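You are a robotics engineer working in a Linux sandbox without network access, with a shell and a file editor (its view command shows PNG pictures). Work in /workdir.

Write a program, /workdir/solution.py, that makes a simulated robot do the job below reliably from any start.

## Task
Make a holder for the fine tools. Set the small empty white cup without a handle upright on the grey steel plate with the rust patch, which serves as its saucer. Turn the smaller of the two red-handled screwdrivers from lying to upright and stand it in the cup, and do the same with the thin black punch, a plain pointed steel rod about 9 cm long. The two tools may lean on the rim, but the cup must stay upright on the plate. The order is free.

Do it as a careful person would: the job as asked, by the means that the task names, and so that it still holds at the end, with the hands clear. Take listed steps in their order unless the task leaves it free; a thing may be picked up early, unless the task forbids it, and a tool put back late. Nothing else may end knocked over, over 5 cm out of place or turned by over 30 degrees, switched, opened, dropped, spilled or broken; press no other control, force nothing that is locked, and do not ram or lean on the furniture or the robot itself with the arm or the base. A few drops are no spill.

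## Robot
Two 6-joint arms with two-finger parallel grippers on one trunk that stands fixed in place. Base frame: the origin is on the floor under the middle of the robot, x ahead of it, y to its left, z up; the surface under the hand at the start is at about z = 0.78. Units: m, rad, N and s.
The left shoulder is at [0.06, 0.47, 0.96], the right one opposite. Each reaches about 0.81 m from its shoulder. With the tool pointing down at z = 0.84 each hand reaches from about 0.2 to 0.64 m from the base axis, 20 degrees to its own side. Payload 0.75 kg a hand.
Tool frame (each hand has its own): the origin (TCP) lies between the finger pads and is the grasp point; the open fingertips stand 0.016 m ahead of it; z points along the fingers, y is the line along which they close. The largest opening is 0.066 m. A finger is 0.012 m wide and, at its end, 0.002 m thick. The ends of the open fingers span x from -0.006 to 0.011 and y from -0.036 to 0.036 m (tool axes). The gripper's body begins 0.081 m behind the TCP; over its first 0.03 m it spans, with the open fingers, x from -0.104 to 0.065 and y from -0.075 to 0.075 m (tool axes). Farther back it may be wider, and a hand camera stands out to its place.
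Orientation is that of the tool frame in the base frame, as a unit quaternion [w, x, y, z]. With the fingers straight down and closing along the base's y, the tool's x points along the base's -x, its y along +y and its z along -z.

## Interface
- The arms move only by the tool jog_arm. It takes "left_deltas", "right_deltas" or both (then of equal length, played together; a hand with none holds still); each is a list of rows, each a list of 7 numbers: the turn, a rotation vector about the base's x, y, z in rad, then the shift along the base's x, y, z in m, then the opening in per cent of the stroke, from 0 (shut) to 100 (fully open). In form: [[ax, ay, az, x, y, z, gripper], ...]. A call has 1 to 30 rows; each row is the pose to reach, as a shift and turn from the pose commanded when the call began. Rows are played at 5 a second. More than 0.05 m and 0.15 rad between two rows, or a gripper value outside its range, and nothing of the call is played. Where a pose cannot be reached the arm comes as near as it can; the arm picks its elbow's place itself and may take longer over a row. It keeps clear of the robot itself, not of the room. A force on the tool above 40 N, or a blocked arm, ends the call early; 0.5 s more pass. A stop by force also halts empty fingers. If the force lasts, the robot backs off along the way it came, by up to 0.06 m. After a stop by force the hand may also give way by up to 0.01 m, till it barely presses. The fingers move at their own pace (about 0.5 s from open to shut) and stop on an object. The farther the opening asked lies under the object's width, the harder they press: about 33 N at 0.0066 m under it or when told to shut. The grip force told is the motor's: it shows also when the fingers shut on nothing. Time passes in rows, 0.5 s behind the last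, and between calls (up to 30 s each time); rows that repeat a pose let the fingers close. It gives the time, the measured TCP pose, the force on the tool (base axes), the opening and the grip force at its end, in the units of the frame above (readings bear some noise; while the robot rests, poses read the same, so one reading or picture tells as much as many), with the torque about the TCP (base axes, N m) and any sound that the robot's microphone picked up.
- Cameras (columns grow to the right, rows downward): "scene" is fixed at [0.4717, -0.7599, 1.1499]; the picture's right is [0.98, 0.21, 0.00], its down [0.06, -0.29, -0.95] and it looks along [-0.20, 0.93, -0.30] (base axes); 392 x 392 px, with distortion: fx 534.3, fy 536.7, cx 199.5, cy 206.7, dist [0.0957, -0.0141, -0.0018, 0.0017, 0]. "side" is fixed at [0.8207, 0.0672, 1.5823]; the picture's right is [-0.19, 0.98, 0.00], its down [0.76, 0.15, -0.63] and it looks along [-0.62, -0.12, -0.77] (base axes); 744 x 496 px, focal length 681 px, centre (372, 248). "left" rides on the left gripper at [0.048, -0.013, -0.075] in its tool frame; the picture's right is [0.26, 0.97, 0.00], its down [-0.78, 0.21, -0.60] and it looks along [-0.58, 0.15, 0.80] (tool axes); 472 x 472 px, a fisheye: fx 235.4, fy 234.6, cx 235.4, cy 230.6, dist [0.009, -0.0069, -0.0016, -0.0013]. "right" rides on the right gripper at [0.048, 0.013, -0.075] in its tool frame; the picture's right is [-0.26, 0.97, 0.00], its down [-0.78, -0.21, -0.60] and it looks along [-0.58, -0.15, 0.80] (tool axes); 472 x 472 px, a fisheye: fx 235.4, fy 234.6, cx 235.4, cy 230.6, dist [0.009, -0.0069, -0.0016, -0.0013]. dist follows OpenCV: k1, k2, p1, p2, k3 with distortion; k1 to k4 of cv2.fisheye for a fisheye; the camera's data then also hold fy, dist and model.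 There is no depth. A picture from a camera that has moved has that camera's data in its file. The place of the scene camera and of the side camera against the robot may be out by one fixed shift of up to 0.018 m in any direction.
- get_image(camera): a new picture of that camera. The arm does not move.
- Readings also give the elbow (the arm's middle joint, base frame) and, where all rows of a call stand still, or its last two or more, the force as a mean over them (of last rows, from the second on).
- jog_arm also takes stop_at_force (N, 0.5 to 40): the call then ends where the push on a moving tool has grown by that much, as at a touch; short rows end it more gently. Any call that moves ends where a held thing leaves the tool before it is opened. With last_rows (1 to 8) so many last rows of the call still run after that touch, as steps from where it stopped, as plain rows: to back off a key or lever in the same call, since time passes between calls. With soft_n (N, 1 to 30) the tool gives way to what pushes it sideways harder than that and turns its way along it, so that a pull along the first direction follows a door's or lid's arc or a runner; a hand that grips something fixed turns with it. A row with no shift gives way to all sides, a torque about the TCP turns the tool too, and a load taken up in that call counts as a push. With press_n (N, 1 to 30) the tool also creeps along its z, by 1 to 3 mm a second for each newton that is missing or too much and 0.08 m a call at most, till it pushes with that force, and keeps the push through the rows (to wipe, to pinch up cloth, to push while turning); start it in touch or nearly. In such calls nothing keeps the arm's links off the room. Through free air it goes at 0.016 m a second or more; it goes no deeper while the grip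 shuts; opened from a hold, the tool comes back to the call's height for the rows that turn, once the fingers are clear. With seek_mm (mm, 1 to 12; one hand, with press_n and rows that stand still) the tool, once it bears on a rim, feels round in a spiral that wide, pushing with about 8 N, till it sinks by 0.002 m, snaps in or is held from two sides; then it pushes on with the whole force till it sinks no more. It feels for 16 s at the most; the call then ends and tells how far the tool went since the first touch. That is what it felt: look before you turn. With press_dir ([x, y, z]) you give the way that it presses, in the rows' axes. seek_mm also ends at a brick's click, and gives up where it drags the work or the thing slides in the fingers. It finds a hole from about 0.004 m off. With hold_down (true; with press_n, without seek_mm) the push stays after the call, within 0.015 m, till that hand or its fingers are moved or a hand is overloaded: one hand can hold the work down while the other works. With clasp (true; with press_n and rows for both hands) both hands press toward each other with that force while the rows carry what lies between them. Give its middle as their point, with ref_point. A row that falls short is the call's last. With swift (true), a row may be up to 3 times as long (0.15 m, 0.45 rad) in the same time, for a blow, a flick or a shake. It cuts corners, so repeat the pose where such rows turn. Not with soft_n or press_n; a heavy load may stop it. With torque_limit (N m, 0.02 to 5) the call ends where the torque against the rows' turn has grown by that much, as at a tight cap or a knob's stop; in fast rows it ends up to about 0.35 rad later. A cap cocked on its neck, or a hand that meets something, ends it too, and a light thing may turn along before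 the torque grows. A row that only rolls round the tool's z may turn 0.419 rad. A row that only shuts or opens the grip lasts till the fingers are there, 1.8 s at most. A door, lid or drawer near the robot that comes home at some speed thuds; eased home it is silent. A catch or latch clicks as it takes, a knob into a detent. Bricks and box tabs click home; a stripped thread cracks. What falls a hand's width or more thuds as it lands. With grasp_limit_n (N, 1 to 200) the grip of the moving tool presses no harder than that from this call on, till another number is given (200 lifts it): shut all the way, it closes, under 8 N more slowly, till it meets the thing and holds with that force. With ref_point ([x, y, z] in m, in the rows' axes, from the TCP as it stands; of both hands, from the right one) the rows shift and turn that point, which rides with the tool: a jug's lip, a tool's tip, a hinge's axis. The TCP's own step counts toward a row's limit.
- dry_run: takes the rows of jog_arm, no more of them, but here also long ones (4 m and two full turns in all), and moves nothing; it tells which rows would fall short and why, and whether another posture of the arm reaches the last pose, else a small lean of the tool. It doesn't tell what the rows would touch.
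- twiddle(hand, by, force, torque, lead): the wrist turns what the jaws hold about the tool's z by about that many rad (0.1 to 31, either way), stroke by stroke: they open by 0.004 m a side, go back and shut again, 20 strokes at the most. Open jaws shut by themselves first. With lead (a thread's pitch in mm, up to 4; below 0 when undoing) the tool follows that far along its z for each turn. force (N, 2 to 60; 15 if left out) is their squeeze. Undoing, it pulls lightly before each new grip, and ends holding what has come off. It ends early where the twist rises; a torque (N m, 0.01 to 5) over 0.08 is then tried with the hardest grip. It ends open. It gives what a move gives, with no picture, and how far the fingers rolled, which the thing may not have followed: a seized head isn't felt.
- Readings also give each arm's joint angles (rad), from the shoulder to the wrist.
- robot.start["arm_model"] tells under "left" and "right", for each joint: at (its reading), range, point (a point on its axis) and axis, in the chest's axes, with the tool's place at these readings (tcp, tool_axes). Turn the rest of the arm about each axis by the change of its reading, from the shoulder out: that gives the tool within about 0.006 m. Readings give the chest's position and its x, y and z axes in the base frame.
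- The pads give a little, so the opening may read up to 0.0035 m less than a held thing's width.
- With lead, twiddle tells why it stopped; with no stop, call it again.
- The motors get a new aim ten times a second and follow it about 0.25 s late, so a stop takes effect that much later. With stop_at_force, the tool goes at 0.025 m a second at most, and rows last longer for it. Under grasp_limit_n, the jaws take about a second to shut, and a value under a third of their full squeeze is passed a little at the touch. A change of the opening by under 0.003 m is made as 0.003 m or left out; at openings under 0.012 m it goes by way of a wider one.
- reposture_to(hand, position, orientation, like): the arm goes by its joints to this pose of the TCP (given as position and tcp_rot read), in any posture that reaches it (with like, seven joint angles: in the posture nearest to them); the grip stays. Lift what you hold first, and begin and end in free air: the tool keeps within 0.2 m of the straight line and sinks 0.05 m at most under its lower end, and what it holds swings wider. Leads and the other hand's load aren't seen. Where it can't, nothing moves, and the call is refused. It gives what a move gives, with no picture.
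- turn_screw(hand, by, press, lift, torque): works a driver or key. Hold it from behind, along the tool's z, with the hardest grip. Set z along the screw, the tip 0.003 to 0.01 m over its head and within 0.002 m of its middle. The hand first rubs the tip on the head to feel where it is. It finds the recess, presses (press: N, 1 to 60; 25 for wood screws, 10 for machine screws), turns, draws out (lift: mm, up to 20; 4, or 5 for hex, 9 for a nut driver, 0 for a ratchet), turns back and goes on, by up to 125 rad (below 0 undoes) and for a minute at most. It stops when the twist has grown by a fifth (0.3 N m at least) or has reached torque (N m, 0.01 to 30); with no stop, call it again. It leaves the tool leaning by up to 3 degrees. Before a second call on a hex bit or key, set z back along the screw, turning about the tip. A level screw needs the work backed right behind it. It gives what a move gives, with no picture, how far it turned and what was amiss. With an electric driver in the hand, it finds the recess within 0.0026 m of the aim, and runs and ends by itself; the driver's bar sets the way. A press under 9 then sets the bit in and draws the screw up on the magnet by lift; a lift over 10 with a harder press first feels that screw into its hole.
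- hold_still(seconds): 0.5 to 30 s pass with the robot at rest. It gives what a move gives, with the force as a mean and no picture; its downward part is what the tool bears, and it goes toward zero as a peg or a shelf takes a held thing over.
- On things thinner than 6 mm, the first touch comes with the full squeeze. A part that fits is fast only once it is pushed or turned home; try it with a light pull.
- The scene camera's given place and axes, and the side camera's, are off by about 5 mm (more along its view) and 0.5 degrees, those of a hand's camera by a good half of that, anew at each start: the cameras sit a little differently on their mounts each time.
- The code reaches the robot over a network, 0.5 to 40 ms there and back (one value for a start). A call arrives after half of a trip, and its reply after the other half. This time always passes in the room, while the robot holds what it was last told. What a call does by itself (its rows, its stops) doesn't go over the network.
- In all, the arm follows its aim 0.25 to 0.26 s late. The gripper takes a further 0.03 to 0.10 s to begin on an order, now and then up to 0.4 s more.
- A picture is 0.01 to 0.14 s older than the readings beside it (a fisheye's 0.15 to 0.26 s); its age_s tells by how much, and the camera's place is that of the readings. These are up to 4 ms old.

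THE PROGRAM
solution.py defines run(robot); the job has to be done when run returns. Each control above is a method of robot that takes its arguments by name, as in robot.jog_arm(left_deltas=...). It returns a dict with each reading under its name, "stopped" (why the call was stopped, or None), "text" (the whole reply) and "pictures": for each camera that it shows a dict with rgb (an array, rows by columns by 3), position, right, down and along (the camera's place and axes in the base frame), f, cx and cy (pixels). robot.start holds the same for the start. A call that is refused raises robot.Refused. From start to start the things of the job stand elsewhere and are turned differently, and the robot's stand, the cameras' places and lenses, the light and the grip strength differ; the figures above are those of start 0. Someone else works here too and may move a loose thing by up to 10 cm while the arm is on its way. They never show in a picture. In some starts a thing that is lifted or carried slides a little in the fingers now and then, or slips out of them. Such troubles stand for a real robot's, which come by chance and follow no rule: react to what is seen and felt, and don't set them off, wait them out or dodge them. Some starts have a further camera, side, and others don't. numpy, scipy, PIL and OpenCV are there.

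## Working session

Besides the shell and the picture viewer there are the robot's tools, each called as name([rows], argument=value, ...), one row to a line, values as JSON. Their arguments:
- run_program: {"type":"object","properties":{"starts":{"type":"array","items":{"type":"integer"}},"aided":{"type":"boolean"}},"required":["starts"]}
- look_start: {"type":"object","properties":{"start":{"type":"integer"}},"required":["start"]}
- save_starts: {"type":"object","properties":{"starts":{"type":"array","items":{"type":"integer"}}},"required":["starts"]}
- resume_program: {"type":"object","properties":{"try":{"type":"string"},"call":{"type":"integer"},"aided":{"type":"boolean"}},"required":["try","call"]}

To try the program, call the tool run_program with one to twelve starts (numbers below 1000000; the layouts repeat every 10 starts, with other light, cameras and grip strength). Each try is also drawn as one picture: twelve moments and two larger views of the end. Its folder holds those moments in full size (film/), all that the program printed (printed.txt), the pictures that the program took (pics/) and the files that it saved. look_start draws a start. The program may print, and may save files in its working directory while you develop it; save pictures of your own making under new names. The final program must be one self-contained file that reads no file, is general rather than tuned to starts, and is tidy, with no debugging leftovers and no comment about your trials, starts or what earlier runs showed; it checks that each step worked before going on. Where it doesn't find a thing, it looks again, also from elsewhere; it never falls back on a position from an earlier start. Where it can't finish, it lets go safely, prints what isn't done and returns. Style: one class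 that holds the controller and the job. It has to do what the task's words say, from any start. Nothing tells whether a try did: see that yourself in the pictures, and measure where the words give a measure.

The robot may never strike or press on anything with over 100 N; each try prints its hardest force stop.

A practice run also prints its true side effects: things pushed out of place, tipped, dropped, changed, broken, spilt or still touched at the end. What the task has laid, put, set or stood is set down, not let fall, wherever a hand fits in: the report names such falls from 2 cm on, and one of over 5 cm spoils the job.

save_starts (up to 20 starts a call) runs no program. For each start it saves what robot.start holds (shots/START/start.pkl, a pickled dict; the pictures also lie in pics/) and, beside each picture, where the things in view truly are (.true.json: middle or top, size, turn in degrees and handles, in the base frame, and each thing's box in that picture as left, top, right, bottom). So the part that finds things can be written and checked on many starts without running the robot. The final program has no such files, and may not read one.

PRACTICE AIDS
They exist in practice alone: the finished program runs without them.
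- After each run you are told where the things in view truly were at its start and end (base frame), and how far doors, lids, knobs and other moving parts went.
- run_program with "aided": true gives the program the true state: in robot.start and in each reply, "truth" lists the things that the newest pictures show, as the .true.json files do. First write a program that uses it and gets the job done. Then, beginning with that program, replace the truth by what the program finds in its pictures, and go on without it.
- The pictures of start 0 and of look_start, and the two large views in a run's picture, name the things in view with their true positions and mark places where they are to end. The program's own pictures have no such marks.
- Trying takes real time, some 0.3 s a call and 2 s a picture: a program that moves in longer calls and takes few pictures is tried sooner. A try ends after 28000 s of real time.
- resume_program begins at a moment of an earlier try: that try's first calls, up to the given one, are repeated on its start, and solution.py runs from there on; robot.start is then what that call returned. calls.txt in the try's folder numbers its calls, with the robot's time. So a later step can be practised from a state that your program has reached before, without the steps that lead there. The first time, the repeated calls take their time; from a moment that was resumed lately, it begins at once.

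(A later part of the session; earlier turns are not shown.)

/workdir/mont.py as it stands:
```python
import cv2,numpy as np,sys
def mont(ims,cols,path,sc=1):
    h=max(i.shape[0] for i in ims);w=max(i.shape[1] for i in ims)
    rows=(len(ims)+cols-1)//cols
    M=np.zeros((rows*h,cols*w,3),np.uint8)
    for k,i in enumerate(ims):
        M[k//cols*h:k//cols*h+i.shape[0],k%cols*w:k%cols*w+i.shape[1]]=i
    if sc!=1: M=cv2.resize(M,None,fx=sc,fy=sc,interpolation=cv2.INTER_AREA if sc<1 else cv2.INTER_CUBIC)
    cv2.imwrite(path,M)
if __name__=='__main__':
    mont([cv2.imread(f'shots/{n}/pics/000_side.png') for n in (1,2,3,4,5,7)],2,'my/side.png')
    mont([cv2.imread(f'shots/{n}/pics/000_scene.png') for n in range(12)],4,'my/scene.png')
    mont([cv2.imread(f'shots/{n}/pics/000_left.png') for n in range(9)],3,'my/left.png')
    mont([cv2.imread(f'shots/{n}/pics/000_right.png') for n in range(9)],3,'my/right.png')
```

run_program(starts=[0,7,19], aided=true)

```text
start 0: the program ran to its end; ended at 114 s after 97 calls; force stops 0; side effects: none; picture: runs/003_start0/film.png
truly, at the start (base frame, m): soap cup middle [0.462, -0.246, 0.815], turned 119.0 degrees; steel plate middle [0.465, -0.08, 0.784], turned -90.0 degrees; small screwdriver middle [0.389, 0.256, 0.786], turned -128.0 degrees; centre punch middle [0.355, -0.034, 0.783], turned 145.0 degrees; tailstock handwheel middle [0.376, 0.312, 0.883], turned to -0.0 degrees (shut 0.0, open 360.0); drill lever middle [0.686, -0.395, 1.043], turned to -0.0 degrees (shut 0.0, open 72.0); large screwdriver middle [0.394, 0.193, 0.792], turned -112.0 degrees; emery stick middle [0.541, -0.355, 0.785], turned 85.0 degrees; drill switch middle [0.689, -0.35, 0.972], turned to 0.0 degrees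 (shut 0.0, open 24.0); t-handle key middle [0.445, 0.135, 0.784], turned -35.0 degrees; drill quill middle [0.72, -0.35, 0.948], slid to -0.0 (shut 0.0, open 0.036); hand file middle [0.588, -0.364, 0.791], turned 94.0 degrees; black lever middle [0.455, 0.202, 0.787], turned -162.0 degrees; socket screw middle [0.439, 0.214, 0.783], turned 71.0 degrees; feed handwheel middle [0.312, 0.33, 0.815], turned to 0.0 degrees (shut 0.0, open 360.0); wooden mallet middle [0.49, 0.096, 0.811], turned -90.0 degrees
truly, at the end (base frame, m): soap cup middle [0.462, -0.246, 0.815], turned 119.0 degrees; steel plate middle [0.465, -0.08, 0.784], turned -90.0 degrees; small screwdriver middle [0.389, 0.256, 0.786], turned -128.0 degrees; centre punch middle [0.355, -0.034, 0.783], turned 145.0 degrees; large screwdriver middle [0.394, 0.193, 0.792], turned -112.0 degrees; t-handle key middle [0.445, 0.135, 0.784], turned -35.0 degrees; aluminium bar middle [0.595, -0.111, 0.791], turned 87.0 degrees; wooden mallet middle [0.49, 0.096, 0.811], turned -90.0 degrees; tailstock handwheel middle [0.376, 0.312, 0.883], turned to -0.0 degrees (shut 0.0, open 360.0); brass bar middle [0.595, -0.154, 0.791], turned 86.0 degrees; bar tray middle [0.595, -0.153, 0.785], turned -90.0 degrees; black lever middle [0.455, 0.202, 0.787], turned -162.0 degrees; sheet offcut middle [0.546, 0.055, 0.781], turned -90.0 degrees; motor shaft middle [0.515, 0.214, 0.8], turned to -0.0 degrees (shut 0.0, open 360.0); spacer tube middle [0.576, 0.052, 0.787], turned -117.0 degrees; emery stick middle [0.541, -0.355, 0.785], turned 85.0 degrees
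truly, parts that move: tailstock handwheel turns from 0 (shut) to 360 (open) degrees: -0 at the start, -0 to -0 on the way, -0 at the end; drill lever turns from 0 (shut) to 72 (open) degrees: -0 at the start, -0 to -0 on the way, -0 at the end; drill switch turns from 0 (shut) to 24 (open) degrees: 0 at the start, 0 to 0 on the way, 0 at the end; drill quill slides from 0 (shut) to 36 (open) mm: -0 at the start, -0 to -0 on the way, -0 at the end; feed handwheel turns from 0 (shut) to 360 (open) degrees: 0 at the start, 0 to 0 on the way, 0 at the end; motor shaft turns from 0 (shut) to 360 (open) degrees: -0 at the start, -0 to -0 on the way, -0 at the end; cross slide slides from -22 (shut) to 9 (open) mm: -0 at the start, -0 to -0 on the way, -0 at the end; live centre turns from 0 (shut) to 360 (open) degrees: 0 at the start, 0 to 0 on the way, 0 at the end
-1.1   0.72  1.64] dq [ -60.   40.   40. -100.  -50. -100.] lag [ -8.   8.   5. -17. -11.  13.] None 88.2
right [ 0.35 -0.15  1.  ] [0.83 0.26 1.43 0.   1.45 0.31] dq [ -218.    67.  -491.  1103.   731. -1327.] lag [-3.  4. -9.  0. -3. -1.] None 91.6
right [ 0.343 -0.145  1.004] [0.84 0.25 1.43 0.02 1.46 0.33] dq [10. -5. -5. 20. 10. 20.] lag [  2.  -1. -10.   3.  -1.   6.] None 92.6
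right [ 0.336 -0.141  1.007] [0.85 0.25 1.42 0.04 1.47 0.35] dq [10. -5. -5. 20. 10. 20.] lag [ 3. -6. -5.  3. -7.  4.] None 93.5
right [ 0.329 -0.136  1.011] [0.86 0.24 1.42 0.06 1.48 0.37] dq [10. -5. -5. 20. 10. 20.] lag [  3. -11.  -5.   1.  -6.   4.] None 94.5
right [ 0.322 -0.132  1.015] [0.87 0.24 1.41 0.08 1.49 0.39] dq [10. -5. -5. 20. 10. 20.] lag [  2. -16.  -4.   1.  -8.   7.] None 95.5
right [ 0.315 -0.128  1.019] [0.88 0.23 1.41 0.1  1.5  0.41] dq [10. -5. -5. 20. 10. 20.] lag [  4. -21.   3.   2. -10.   3.] None 96.4
right [ 0.308 -0.123  1.023] [0.89 0.23 1.4  0.12 1.51 0.43] dq [10. -5. -5. 20. 10. 20.] lag [  3. -26.   6.   5. -14.   3.] None 97.3
right [ 0.315 -0.128  1.019] [0.88 0.23 1.41 0.1  1.5  0.41] dq [-10.   5.   5. -20. -10. -20.] lag [  2. -21.  11.  -5. -12.  -1.] None 98.3
right [ 0.322 -0.132  1.015] [0.87 0.24 1.41 0.08 1.49 0.39] dq [-10.   5.   5. -20. -10. -20.] lag [ -1. -16.  15.  -4. -15.  -5.] None 99.2
right [ 0.329 -0.136  1.011] [0.86 0.24 1.42 0.06 1.48 0.37] dq [-10.   5.   5. -20. -10. -20.] lag [ -1. -11.  13.  -6. -13.   1.] None 100.1
right [ 0.336 -0.141  1.007] [0.85 0.25 1.42 0.04 1.47 0.35] dq [-10.   5.   5. -20. -10. -20.] lag [ -2.  -6.  16.  -4. -18.  -3.] None 101.1
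right [ 0.343 -0.145  1.004] [0.84 0.25 1.43 0.02 1.46 0.33] dq [-10.   5.   5. -20. -10. -20.] lag [-3. -1.  5. -3. -8. -2.] None 102.0
right [ 0.35 -0.15  1.  ] [ 0.83  0.26  1.43 -0.    1.45  0.31] dq [-10.   5.   5. -20. -10. -20.] lag [ -3.   4.   7.  -7. -13.  -3.] None 102.9
right [ 0.38 -0.12  1.  ] [0.83 0.41 1.2  0.   1.53 0.83] dq [  -4.  154. -233.    0.   79.  519.] lag [ -4.   4.  -3.   0. -11.   6.] None 104.9
left [0.35 0.05 1.05] [-0.77  0.16  1.59 -0.7   0.91  1.11] dq [ -36.  506. -364. -700. -615. 1491.] lag [ -7.   4.   6. -11. -33.  17.] None 108.6
right [ 0.38 -0.12  1.  ] [ 0.83  0.41  1.2   0.    1.53 -0.74] dq [    0.     0.     0.     0.     0. -1571.] lag [  4.  -4.   6.  -5. -20.   1.] None 112.2
right [ 0.38 -0.12  1.  ] [ 0.83  0.41  1.2   0.    1.53 -0.74] dq [0. 0. 0. 0. 0. 0.] lag [  4.  -4.   6.  -3. -18.   6.] None 113.7

start 7: the program ran to its end; ended at 114 s after 97 calls; force stops 0; side effects: none; picture: runs/003_start7/film.png
truly, at the start (base frame, m): soap cup middle [0.314, -0.157, 0.815], turned 50.0 degrees; steel plate middle [0.448, -0.084, 0.784], turned 96.0 degrees; small screwdriver middle [0.389, 0.256, 0.786], turned -128.0 degrees; centre punch middle [0.311, 0.068, 0.783], turned -179.0 degrees; large screwdriver middle [0.394, 0.192, 0.792], turned -112.0 degrees; tailstock handwheel middle [0.376, 0.312, 0.883], turned to -0.0 degrees (shut 0.0, open 360.0); t-handle key middle [0.445, 0.134, 0.784], turned -35.0 degrees; wooden mallet middle [0.49, 0.096, 0.811], turned -90.0 degrees; black lever middle [0.455, 0.202, 0.787], turned -162.0 degrees; socket screw middle [0.439, 0.214, 0.783], turned 71.0 degrees; motor shaft middle [0.515, 0.214, 0.8], turned to -0.0 degrees (shut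 0.0, open 360.0); feed handwheel middle [0.312, 0.33, 0.815], turned to 0.0 degrees (shut 0.0, open 360.0); tailstock quill middle [0.376, 0.382, 0.885], slid to 0.0 (shut -0.008, open 0.014); sheet offcut middle [0.546, 0.055, 0.781], turned -90.0 degrees; spare motor middle [0.542, 0.251, 0.828], turned -118.0 degrees; live centre middle [0.376, 0.406, 0.885], turned to 0.0 degrees (shut 0.0, open 360.0)
truly, at the end (base frame, m): soap cup middle [0.314, -0.157, 0.815], turned 50.0 degrees; steel plate middle [0.448, -0.084, 0.784], turned 96.0 degrees; small screwdriver middle [0.389, 0.256, 0.786], turned -128.0 degrees; centre punch middle [0.311, 0.068, 0.783], turned -179.0 degrees; large screwdriver middle [0.394, 0.192, 0.792], turned -112.0 degrees; aluminium bar middle [0.595, -0.111, 0.791], turned 87.0 degrees; brass bar middle [0.595, -0.154, 0.791], turned 86.0 degrees; t-handle key middle [0.445, 0.134, 0.784], turned -35.0 degrees; bar tray middle [0.595, -0.153, 0.785], turned -90.0 degrees; tailstock handwheel middle [0.376, 0.312, 0.883], turned to -0.0 degrees (shut 0.0, open 360.0); wooden mallet middle [0.49, 0.096, 0.811], turned -90.0 degrees; black lever middle [0.455, 0.202, 0.787], turned -162.0 degrees; sheet offcut middle [0.546, 0.055, 0.781], turned -90.0 degrees; socket screw middle [0.439, 0.214, 0.783], turned 71.0 degrees; spacer tube middle [0.576, 0.052, 0.787], turned -117.0 degrees; emery stick middle [0.541, -0.355, 0.785], turned 85.0 degrees
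truly, parts that move: tailstock handwheel turns from 0 (shut) to 360 (open) degrees: -0 at the start, -0 to -0 on the way, -0 at the end; motor shaft turns from 0 (shut) to 360 (open) degrees: -0 at the start, -0 to -0 on the way, -0 at the end; feed handwheel turns from 0 (shut) to 360 (open) degrees: 0 at the start, 0 to 0 on the way, 0 at the end; tailstock quill slides from -8 (shut) to 14 (open) mm: 0 at the start, 0 to 0 on the way, 0 at the end; live centre turns from 0 (shut) to 360 (open) degrees: 0 at the start, 0 to 0 on the way, 0 at the end; cross slide slides from -22 (shut) to 9 (open) mm: -0 at the start, -0 to -0 on the way, -0 at the end; cross slide handwheel turns from 0 (shut) to 360 (open) degrees: -0 at the start, -0 to -0 on the way, -0 at the end; lathe carriage slides from -66 (shut) to 18 (open) mm: 0 at the start, 0 to 0 on the way, 0 at the end
-1.11  0.74  1.68] dq [ -60.   40.   40. -100.  -50. -100.] lag [ -5.  17.  -0. -14. -10.  12.] None 89.1
right [ 0.35 -0.15  1.  ] [0.83 0.26 1.43 0.   1.45 0.31] dq [ -254.   100.  -539.  1114.   711. -1366.] lag [  1.  13. -11.  -3.  -4.   2.] None 92.5
right [ 0.343 -0.145  1.004] [0.84 0.25 1.43 0.02 1.46 0.33] dq [10. -5. -5. 20. 10. 20.] lag [ 5.  8. -9. -3. -1. 10.] None 93.4
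right [ 0.336 -0.141  1.007] [0.85 0.25 1.42 0.04 1.47 0.35] dq [10. -5. -5. 20. 10. 20.] lag [  5.   3. -10.  -2.  -4.   4.] None 94.4
right [ 0.329 -0.136  1.011] [0.86 0.24 1.42 0.06 1.48 0.37] dq [10. -5. -5. 20. 10. 20.] lag [ 5. -2. -8. -1. -2.  6.] None 95.3
right [ 0.322 -0.132  1.015] [0.87 0.24 1.41 0.08 1.49 0.39] dq [10. -5. -5. 20. 10. 20.] lag [ 4. -7. -6.  0. -6. -0.] None 96.2
right [ 0.315 -0.128  1.019] [0.88 0.23 1.41 0.1  1.5  0.41] dq [10. -5. -5. 20. 10. 20.] lag [  4. -12.   1.   1. -12.   3.] None 97.2
right [ 0.308 -0.123  1.023] [0.89 0.23 1.4  0.12 1.51 0.43] dq [10. -5. -5. 20. 10. 20.] lag [  1. -17.  -4.   1.  -5.   3.] None 98.1
right [ 0.315 -0.128  1.019] [0.88 0.23 1.41 0.1  1.5  0.41] dq [-10.   5.   5. -20. -10. -20.] lag [  2. -12.   1.  -8. -15.  -1.] None 99.0
right [ 0.322 -0.132  1.015] [0.87 0.24 1.41 0.08 1.49 0.39] dq [-10.   5.   5. -20. -10. -20.] lag [  2.  -7.   3. -11. -11.  -2.] None 99.9
right [ 0.329 -0.136  1.011] [0.86 0.24 1.42 0.06 1.48 0.37] dq [-10.   5.   5. -20. -10. -20.] lag [  1.  -2.   6.  -6. -16.  -4.] None 100.9
right [ 0.336 -0.141  1.007] [0.85 0.25 1.42 0.04 1.47 0.35] dq [-10.   5.   5. -20. -10. -20.] lag [ -0.   3.   4.  -7. -12.  -2.] None 101.8
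right [ 0.343 -0.145  1.004] [0.84 0.25 1.43 0.02 1.46 0.33] dq [-10.   5.   5. -20. -10. -20.] lag [ -0.   8.   4.  -4. -14.  -4.] None 102.7
right [ 0.35 -0.15  1.  ] [ 0.83  0.26  1.43 -0.    1.45  0.31] dq [-10.   5.   5. -20. -10. -20.] lag [  2.  13.   5. -12. -15.   4.] None 103.7
right [ 0.38 -0.12  1.  ] [0.83 0.41 1.2  0.   1.53 0.83] dq [  -4.  154. -233.    0.   79.  519.] lag [ -1.  13. -17.   0.   1.   3.] None 105.6
left [0.35 0.05 1.05] [-0.77  0.16  1.59 -0.7   0.91  1.11] dq [ -36.  506. -364. -700. -615. 1491.] lag [ -9.   1.  12.  -5. -36.  12.] None 109.3
right [ 0.38 -0.12  1.  ] [ 0.83  0.41  1.2   0.    1.53 -0.74] dq [    0.     0.     0.     0.     0. -1571.] lag [  3.   3.   4. -12. -23.   3.] None 112.9
right [ 0.38 -0.12  1.  ] [ 0.83  0.41  1.2   0.    1.53 -0.74] dq [0. 0. 0. 0. 0. 0.] lag [  4.  -3.  11. -10. -25.   3.] None 114.5

start 19: the program ran to its end; ended at 112 s after 97 calls; force stops 0; side effects: none; picture: runs/003_start19/film.png
truly, at the start (base frame, m): soap cup middle [0.446, -0.241, 0.815], turned -148.0 degrees; steel plate middle [0.457, -0.097, 0.784], turned 0.0 degrees; small screwdriver middle [0.389, 0.256, 0.786], turned -128.0 degrees; centre punch middle [0.3, -0.027, 0.783], turned -93.0 degrees; large screwdriver middle [0.394, 0.193, 0.792], turned -112.0 degrees; t-handle key middle [0.445, 0.135, 0.784], turned -35.0 degrees; wooden mallet middle [0.49, 0.096, 0.811], turned -90.0 degrees; tailstock handwheel middle [0.376, 0.312, 0.883], turned to -0.0 degrees (shut 0.0, open 360.0); black lever middle [0.455, 0.202, 0.787], turned -162.0 degrees; sheet offcut middle [0.546, 0.055, 0.781], turned -90.0 degrees; motor shaft middle [0.515, 0.214, 0.8], turned to -0.0 degrees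 (shut 0.0, open 360.0); spacer tube middle [0.576, 0.052, 0.787], turned -117.0 degrees; spare motor middle [0.542, 0.251, 0.828], turned -118.0 degrees; feed handwheel middle [0.312, 0.33, 0.815], turned to 0.0 degrees (shut 0.0, open 360.0); emery stick middle [0.541, -0.355, 0.785], turned 85.0 degrees; ball-peen hammer middle [0.616, 0.062, 0.791], turned -124.0 degrees
truly, at the end (base frame, m): soap cup middle [0.446, -0.241, 0.815], turned -148.0 degrees; steel plate middle [0.457, -0.097, 0.784], turned 0.0 degrees; small screwdriver middle [0.389, 0.256, 0.786], turned -128.0 degrees; centre punch middle [0.3, -0.027, 0.783], turned -93.0 degrees; large screwdriver middle [0.394, 0.193, 0.792], turned -112.0 degrees; aluminium bar middle [0.595, -0.111, 0.791], turned 87.0 degrees; brass bar middle [0.595, -0.154, 0.791], turned 86.0 degrees; bar tray middle [0.595, -0.153, 0.785], turned -90.0 degrees; t-handle key middle [0.445, 0.135, 0.784], turned -35.0 degrees; tailstock handwheel middle [0.376, 0.312, 0.883], turned to -0.0 degrees (shut 0.0, open 360.0); wooden mallet middle [0.49, 0.096, 0.811], turned -90.0 degrees; black lever middle [0.455, 0.202, 0.787], turned -162.0 degrees; sheet offcut middle [0.546, 0.055, 0.781], turned -90.0 degrees; spacer tube middle [0.576, 0.052, 0.787], turned -117.0 degrees; emery stick middle [0.541, -0.355, 0.785], turned 85.0 degrees; motor shaft middle [0.515, 0.214, 0.8], turned to -0.0 degrees (shut 0.0, open 360.0)
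truly, parts that move: tailstock handwheel turns from 0 (shut) to 360 (open) degrees: -0 at the start, -0 to -0 on the way, -0 at the end; motor shaft turns from 0 (shut) to 360 (open) degrees: -0 at the start, -0 to -0 on the way, -0 at the end; feed handwheel turns from 0 (shut) to 360 (open) degrees: 0 at the start, 0 to 0 on the way, 0 at the end; live centre turns from 0 (shut) to 360 (open) degrees: 0 at the start, 0 to 0 on the way, 0 at the end; cross slide slides from -22 (shut) to 9 (open) mm: -0 at the start, -0 to -0 on the way, -0 at the end; cross slide handwheel turns from 0 (shut) to 360 (open) degrees: -0 at the start, -0 to -0 on the way, -0 at the end; lathe carriage slides from -66 (shut) to 18 (open) mm: 0 at the start, 0 to 0 on the way, 0 at the end; second chuck jaw slides from 0 (shut) to 4 (open) mm: 0 at the start, 0 to 0 on the way, 0 at the end
3  0.71  1.67] dq [ -60.   40.   40. -100.  -50. -100.] lag [ -2.  12.   3. -18.  -3.  15.] None 86.7
right [ 0.35 -0.15  1.  ] [0.83 0.26 1.43 0.   1.45 0.31] dq [ -214.   120.  -567.  1126.   744. -1355.] lag [-1. 11. -7.  0. -8. -0.] None 90.0
right [ 0.343 -0.145  1.004] [0.84 0.25 1.43 0.02 1.46 0.33] dq [10. -5. -5. 20. 10. 20.] lag [  4.   4.  -5.  -1. -10.  10.] None 90.9
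right [ 0.336 -0.141  1.007] [0.85 0.25 1.42 0.04 1.47 0.35] dq [10. -5. -5. 20. 10. 20.] lag [-0. -1. -5.  0. -9.  4.] None 91.8
right [ 0.329 -0.136  1.011] [0.86 0.24 1.42 0.06 1.48 0.37] dq [10. -5. -5. 20. 10. 20.] lag [  3.  -6.   1.  -1. -14.   6.] None 92.8
right [ 0.322 -0.132  1.015] [0.87 0.24 1.41 0.08 1.49 0.39] dq [10. -5. -5. 20. 10. 20.] lag [  4. -11.   3.  -2. -15.   9.] None 93.7
right [ 0.315 -0.128  1.019] [0.88 0.23 1.41 0.1  1.5  0.41] dq [10. -5. -5. 20. 10. 20.] lag [  4. -16.  -2.   1.  -5.   8.] None 94.6
right [ 0.308 -0.123  1.023] [0.89 0.23 1.4  0.12 1.51 0.43] dq [10. -5. -5. 20. 10. 20.] lag [ -0. -21.  -6.   3.  -4.   5.] None 95.5
right [ 0.315 -0.128  1.019] [0.88 0.23 1.41 0.1  1.5  0.41] dq [-10.   5.   5. -20. -10. -20.] lag [ -5. -16.  -1.  -1. -15.  -3.] None 96.4
right [ 0.322 -0.132  1.015] [0.87 0.24 1.41 0.08 1.49 0.39] dq [-10.   5.   5. -20. -10. -20.] lag [ -1.  -9.   4.  -4. -18.  -2.] None 97.3
right [ 0.329 -0.136  1.011] [0.86 0.24 1.42 0.06 1.48 0.37] dq [-10.   5.   5. -20. -10. -20.] lag [  1.  -4.   9.  -1. -21.  -1.] None 98.2
right [ 0.336 -0.141  1.007] [0.85 0.25 1.42 0.04 1.47 0.35] dq [-10.   5.   5. -20. -10. -20.] lag [  2.   1.  13.  -7. -18.  -0.] None 99.1
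right [ 0.343 -0.145  1.004] [0.84 0.25 1.43 0.02 1.46 0.33] dq [-10.   5.   5. -20. -10. -20.] lag [  2.   6.  12.  -6. -15.   8.] None 100.0
right [ 0.35 -0.15  1.  ] [ 0.83  0.26  1.43 -0.    1.45  0.31] dq [-10.   5.   5. -20. -10. -20.] lag [  6.   9.   9.  -7. -15.   9.] None 101.0
right [ 0.38 -0.12  1.  ] [0.83 0.41 1.2  0.   1.53 0.83] dq [  -4.  154. -233.    0.   79.  519.] lag [  1.   1.   1.   2. -11.  10.] None 102.9
left [0.35 0.05 1.05] [-0.77  0.16  1.59 -0.7   0.91  1.11] dq [ -36.  506. -364. -700. -615. 1491.] lag [-14.   8.   6.  -5. -43.  12.] None 106.6
right [ 0.38 -0.12  1.  ] [ 0.83  0.41  1.2   0.    1.53 -0.74] dq [    0.     0.     0.     0.     0. -1571.] lag [  3.  -3.   8.  -5. -20.   1.] None 110.1
right [ 0.38 -0.12  1.  ] [ 0.83  0.41  1.2   0.    1.53 -0.74] dq [0. 0. 0. 0. 0. 0.] lag [  3.  -4.   8.  -9. -20.   1.] None 111.6
```

```bash
cd /workdir; ls runs; cut -c1-170 runs/003_start0/printed.txt | head -58
```

```text
002_start0
003_start0
003_start19
003_start7
right [ 0.25 -0.4   1.05] [ 0.35 -0.52  2.09  0.    1.57  0.  ] dq [-131. -530.  536.    0.   -6. -480.] lag [ -7. -10.  15.  -2. -13. -10.] None 2.0
left [0.33 0.15 1.  ] [-0.82  0.45  1.18 -0.1   1.85 -0.31] dq [ 235.  128.  153. -105.   53.  747.] lag [  2.   4.  13.   7. -14.   9.] None 3.9
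left [0.34 0.18 0.92] [-0.97  0.29  1.7   0.35  1.28  1.15] dq [-143. -155.  518.  453. -571. 1456.] lag [ -5. -31.  23.  18. -35. -16.] None 7.9
left [0.375 0.204 0.955] [-0.91  0.25  1.66  0.45  1.33  1.25] dq [ 60. -40. -40. 100.  50. 100.] lag [  3. -28.   4.  15. -29.  -9.] None 9.2
left [0.34 0.18 0.92] [-0.97  0.29  1.7   0.35  1.28  1.15] dq [ -60.   40.   40. -100.  -50. -100.] lag [ -5.   9.  14.  11. -32. -22.] None 10.6
left [0.359 0.221 0.85 ] [-0.88  0.36  1.87  0.44  1.04  1.1 ] dq [  82.   67.  176.   89. -236.  -44.] lag [ -3.  15.  12.  20. -34. -29.] None 12.2
left [0.33 0.1  0.95] [-0.94  0.38  1.42  0.    1.34 -0.07] dq [  -57.    15.  -450.  -437.   303. -1170.] lag [ -5.  10.  -5.   5. -12.  -9.] None 15.5
left [0.33 0.05 0.88] [-1.    0.59  1.32  0.    1.24 -1.7 ] dq [  -59.   209.  -106.     0.  -104. -1630.] lag [  1.  19. -24.  -3. -10.  -3.] None 19.1
left [0.33 0.05 0.88] [-0.99  0.72  1.09 -0.02  1.51 -0.12] dq [   8.  131. -225.  -21.  267. 1582.] lag [ -3.  14. -17.   5.  -7.   2.] None 22.7
left [0.373 0.076 0.913] [-0.93  0.68  1.05  0.08  1.56 -0.02] dq [ 60. -40. -40. 100.  50. 100.] lag [  1. -25. -13.  14.  -9.  -1.] None 24.1
left [0.33 0.05 0.88] [-0.99  0.72  1.09 -0.02  1.51 -0.12] dq [ -60.   40.   40. -100.  -50. -100.] lag [ -7.  14.  -4.   3. -21.  -7.] None 25.4
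left [ 0.415 -0.01   1.   ] [-0.95  0.41  1.35  0.08  0.68 -0.12] dq [  40. -305.  264.  100. -827.   -6.] lag [ -9. -31.  10.  29. -24. -29.] None 27.8
left [ 0.415 -0.01   0.93 ] [-0.8   0.48  1.63 -1.27  0.43  1.55] dq [  151.    68.   276. -1347.  -249.  1671.] lag [ -2.  11.   3. -36. -25.  32.] None 31.2
left [0.441 0.007 0.962] [-0.74  0.44  1.59 -1.17  0.48  1.65] dq [ 60. -40. -40. 100.  50. 100.] lag [  2. -29. -16. -25. -13.  28.] None 32.5
left [ 0.415 -0.01   0.93 ] [-0.8   0.48  1.63 -1.27  0.43  1.55] dq [ -60.   40.   40. -100.  -50. -100.] lag [ -4.  11.  -2. -27. -19.  27.] None 33.9
left [ 0.445 -0.05   0.9  ] [-0.8   0.68  1.44 -1.5   0.43  1.76] dq [  -4.  197. -187. -230.    2.  211.] lag [ -6.  10. -11. -46. -13.  44.] None 35.3
left [0.33 0.1  1.  ] [-0.94  0.35  1.29  0.    1.5  -0.07] dq [ -137.  -327.  -150.  1498.  1065. -1828.] lag [ -3. -29.  -6.   9. -12.  -3.] None 39.6
left [0.336 0.106 1.004] [-0.93  0.35  1.29  0.02  1.51 -0.05] dq [10. -5. -5. 20. 10. 20.] lag [  2. -32.   3.  11. -21.   3.] None 40.6
left [0.342 0.112 1.008] [-0.92  0.34  1.28  0.04  1.52 -0.03] dq [10. -5. -5. 20. 10. 20.] lag [  2. -37.   2.   9. -20.   3.] None 41.5
left [0.348 0.118 1.012] [-0.91  0.34  1.28  0.06  1.53 -0.01] dq [10. -5. -5. 20. 10. 20.] lag [  1. -35.   6.  11. -20.  -3.] None 42.5
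left [0.354 0.125 1.016] [-0.9   0.33  1.27  0.08  1.54  0.01] dq [10. -5. -5. 20. 10. 20.] lag [  1. -35.   6.  10. -19.  -4.] None 43.4
left [0.36  0.131 1.02 ] [-0.89  0.33  1.27  0.1   1.55  0.03] dq [10. -5. -5. 20. 10. 20.] lag [ -3. -33.   6.  13. -21.  -6.] None 44.3
left [0.366 0.138 1.024] [-0.88  0.32  1.26  0.12  1.56  0.05] dq [10. -5. -5. 20. 10. 20.] lag [  1. -33.   5.  14. -16.   0.] None 45.3
left [0.36  0.131 1.02 ] [-0.89  0.33  1.27  0.1   1.55  0.03] dq [-10.   5.   5. -20. -10. -20.] lag [ -7. -28.  10.   7. -26. -10.] None 46.2
left [0.354 0.125 1.016] [-0.9   0.33  1.27  0.08  1.54  0.01] dq [-10.   5.   5. -20. -10. -20.] lag [ -6. -23.   8.   8. -21. -11.] None 47.1
left [0.348 0.118 1.012] [-0.91  0.34  1.28  0.06  1.53 -0.01] dq [-10.   5.   5. -20. -10. -20.] lag [ -6. -18.  11.   6. -25. -11.] None 48.1
left [0.342 0.112 1.008] [-0.92  0.34  1.28  0.04  1.52 -0.03] dq [-10.   5.   5. -20. -10. -20.] lag [ -5. -13.   7.   5. -20.  -5.] None 49.0
left [0.336 0.106 1.004] [-0.93  0.35  1.29  0.02  1.51 -0.05] dq [-10.   5.   5. -20. -10. -20.] lag [ -8.  -8.  12.   6. -28. -10.] None 49.9
left [0.33 0.1  1.  ] [-0.94  0.35  1.29 -0.    1.5  -0.07] dq [-10.   5.   5. -20. -10. -20.] lag [ -6.  -3.  15.   7. -24. -12.] None 50.9
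left [0.25 0.3  1.05] [-0.73 -0.34  1.96  0.    1.53 -0.38] dq [ 210. -693.  663.    0.   29. -313.] lag [ -7. -13.  18.   7. -20. -20.] None 53.2
right [ 0.35 -0.15  1.  ] [0.79 0.51 1.09 0.1  1.89 0.28] dq [  440.  1026. -1007.    96.   317.   279.] lag [ 2.  5. -8.  2. -1. -3.] None 56.1
right [ 0.462 -0.246  0.96 ] [ 0.51  0.38  1.39  0.    1.38 -0.02] dq [-284. -129.  301.  -96. -509. -298.] lag [ -2. -33.   7.  -7. -15.   2.] None 58.1
right [ 0.437 -0.206  0.991] [0.57 0.34 1.35 0.1  1.43 0.08] dq [ 60. -40. -40. 100.  50. 100.] lag [  3. -33. -10.   4.  -5.   6.] None 59.5
right [ 0.462 -0.246  0.96 ] [ 0.51  0.38  1.39  0.    1.38 -0.02] dq [ -60.   40.   40. -100.  -50. -100.] lag [ 2.  7. -9. -9. -3.  9.] None 60.8
right [ 0.462 -0.246  0.89 ] [ 0.51  0.45  1.52  0.    1.18 -0.02] dq [   0.   70.  132.    0. -202.   -0.] lag [ 2.  6.  2. -9. -8.  9.] None 62.4
right [ 0.465 -0.08   0.92 ] [0.77 0.83 0.73 0.   1.58 0.24] dq [ 258.  388. -790.    0.  402.  258.] lag [ 3. -4.  5. -5. -9.  6.] None 64.5
right [ 0.465 -0.08   0.85 ] [0.77 0.87 0.89 0.   1.38 0.24] dq [   0.   37.  165.    0. -202.   -0.] lag [ 1.  4.  2. -5. -9.  6.] None 66.1
right [ 0.33 -0.08  0.92] [ 1.07  0.49  1.36 -0.26  1.35 -1.31] dq [  306.  -381.   470.  -263.   -28. -1548.] lag [  4. -41.  19. -15. -21.   6.] None 70.1
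right [ 0.33 -0.08  0.88] [0.86 0.51 1.48 0.28 1.18 1.44] dq [-216.   16.  114.  547. -172. 2747.] lag [ -8. -17.   5.  15. -12. -10.] None 76.1
right [ 0.295 -0.048  0.916] [0.92 0.47 1.44 0.38 1.23 1.54] dq [ 60. -40. -40. 100.  50. 100.] lag [  3. -32. -12.  12.  -2.   1.] None 77.4
right [ 0.33 -0.08  0.88] [0.86 0.51 1.48 0.28 1.18 1.44] dq [ -60.   40.   40. -100.  -50. -100.] lag [ -1.  10.  -6.   5. -10.  -8.] None 78.8
right [ 0.33 -0.15  0.98] [0.87 0.22 1.55 0.   1.37 0.17] dq [   14.  -283.    69.  -284.   194. -1270.] lag [  3. -29.   4.  -2.  -4.  -4.] None 82.1
right [ 0.395 -0.12   0.96 ] [ 1.05  0.19  1.92 -1.1   0.72  1.64] dq [  183.   -33.   376. -1103.  -649.  1466.] lag [ -3. -22.  -2. -12. -11.  10.] None 85.5
right [ 0.372 -0.103  0.983] [ 1.11  0.15  1.88 -1.    0.77  1.74] dq [ 60. -40. -40. 100.  50. 100.] lag [ -1. -27.  -9.  -1.  -6.   8.] None 86.9
right [ 0.395 -0.12   0.96 ] [ 1.05  0.19  1.92 -1.1   0.72  1.64] dq [ -60.   40.   40. -100.  -50. -100.] lag [ -8.   8.   5. -17. -11.  13.] None 88.2
right [ 0.35 -0.15  1.  ] [0.83 0.26 1.43 0.   1.45 0.31] dq [ -218.    67.  -491.  1103.   731. -1327.] lag [-3.  4. -9.  0. -3. -1.] None 91.6
right [ 0.343 -0.145  1.004] [0.84 0.25 1.43 0.02 1.46 0.33] dq [10. -5. -5. 20. 10. 20.] lag [  2.  -1. -10.   3.  -1.   6.] None 92.6
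right [ 0.336 -0.141  1.007] [0.85 0.25 1.42 0.04 1.47 0.35] dq [10. -5. -5. 20. 10. 20.] lag [ 3. -6. -5.  3. -7.  4.] None 93.5
right [ 0.329 -0.136  1.011] [0.86 0.24 1.42 0.06 1.48 0.37] dq [10. -5. -5. 20. 10. 20.] lag [  3. -11.  -5.   1.  -6.   4.] None 94.5
right [ 0.322 -0.132  1.015] [0.87 0.24 1.41 0.08 1.49 0.39] dq [10. -5. -5. 20. 10. 20.] lag [  2. -16.  -4.   1.  -8.   7.] None 95.5
right [ 0.315 -0.128  1.019] [0.88 0.23 1.41 0.1  1.5  0.41] dq [10. -5. -5. 20. 10. 20.] lag [  4. -21.   3.   2. -10.   3.] None 96.4
right [ 0.308 -0.123  1.023] [0.89 0.23 1.4  0.12 1.51 0.43] dq [10. -5. -5. 20. 10. 20.] lag [  3. -26.   6.   5. -14.   3.] None 97.3
right [ 0.315 -0.128  1.019] [0.88 0.23 1.41 0.1  1.5  0.41] dq [-10.   5.   5. -20. -10. -20.] lag [  2. -21.  11.  -5. -12.  -1.] None 98.3
right [ 0.322 -0.132  1.015] [0.87 0.24 1.41 0.08 1.49 0.39] dq [-10.   5.   5. -20. -10. -20.] lag [ -1. -16.  15.  -4. -15.  -5.] None 99.2
right [ 0.329 -0.136  1.011] [0.86 0.24 1.42 0.06 1.48 0.37] dq [-10.   5.   5. -20. -10. -20.] lag [ -1. -11.  13.  -6. -13.   1.] None 100.1
right [ 0.336 -0.141  1.007] [0.85 0.25 1.42 0.04 1.47 0.35] dq [-10.   5.   5. -20. -10. -20.] lag [ -2.  -6.  16.  -4. -18.  -3.] None 101.1
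right [ 0.343 -0.145  1.004] [0.84 0.25 1.43 0.02 1.46 0.33] dq [-10.   5.   5. -20. -10. -20.] lag [-3. -1.  5. -3. -8. -2.] None 102.0
right [ 0.35 -0.15  1.  ] [ 0.83  0.26  1.43 -0.    1.45  0.31] dq [-10.   5.   5. -20. -10. -20.] lag [ -3.   4.   7.  -7. -13.  -3.] None 102.9
```

```bash
cd /workdir; python3 -c "
from mont import *
import glob
d='runs/003_start0/pics/'
f=sorted(glob.glob(d+'*left.png'))
mont([cv2.imread(x) for x in f[-3:]+[f[5],f[-7],f[-5]]],3,'my/a.png')
"
```

```text
(no output)
```

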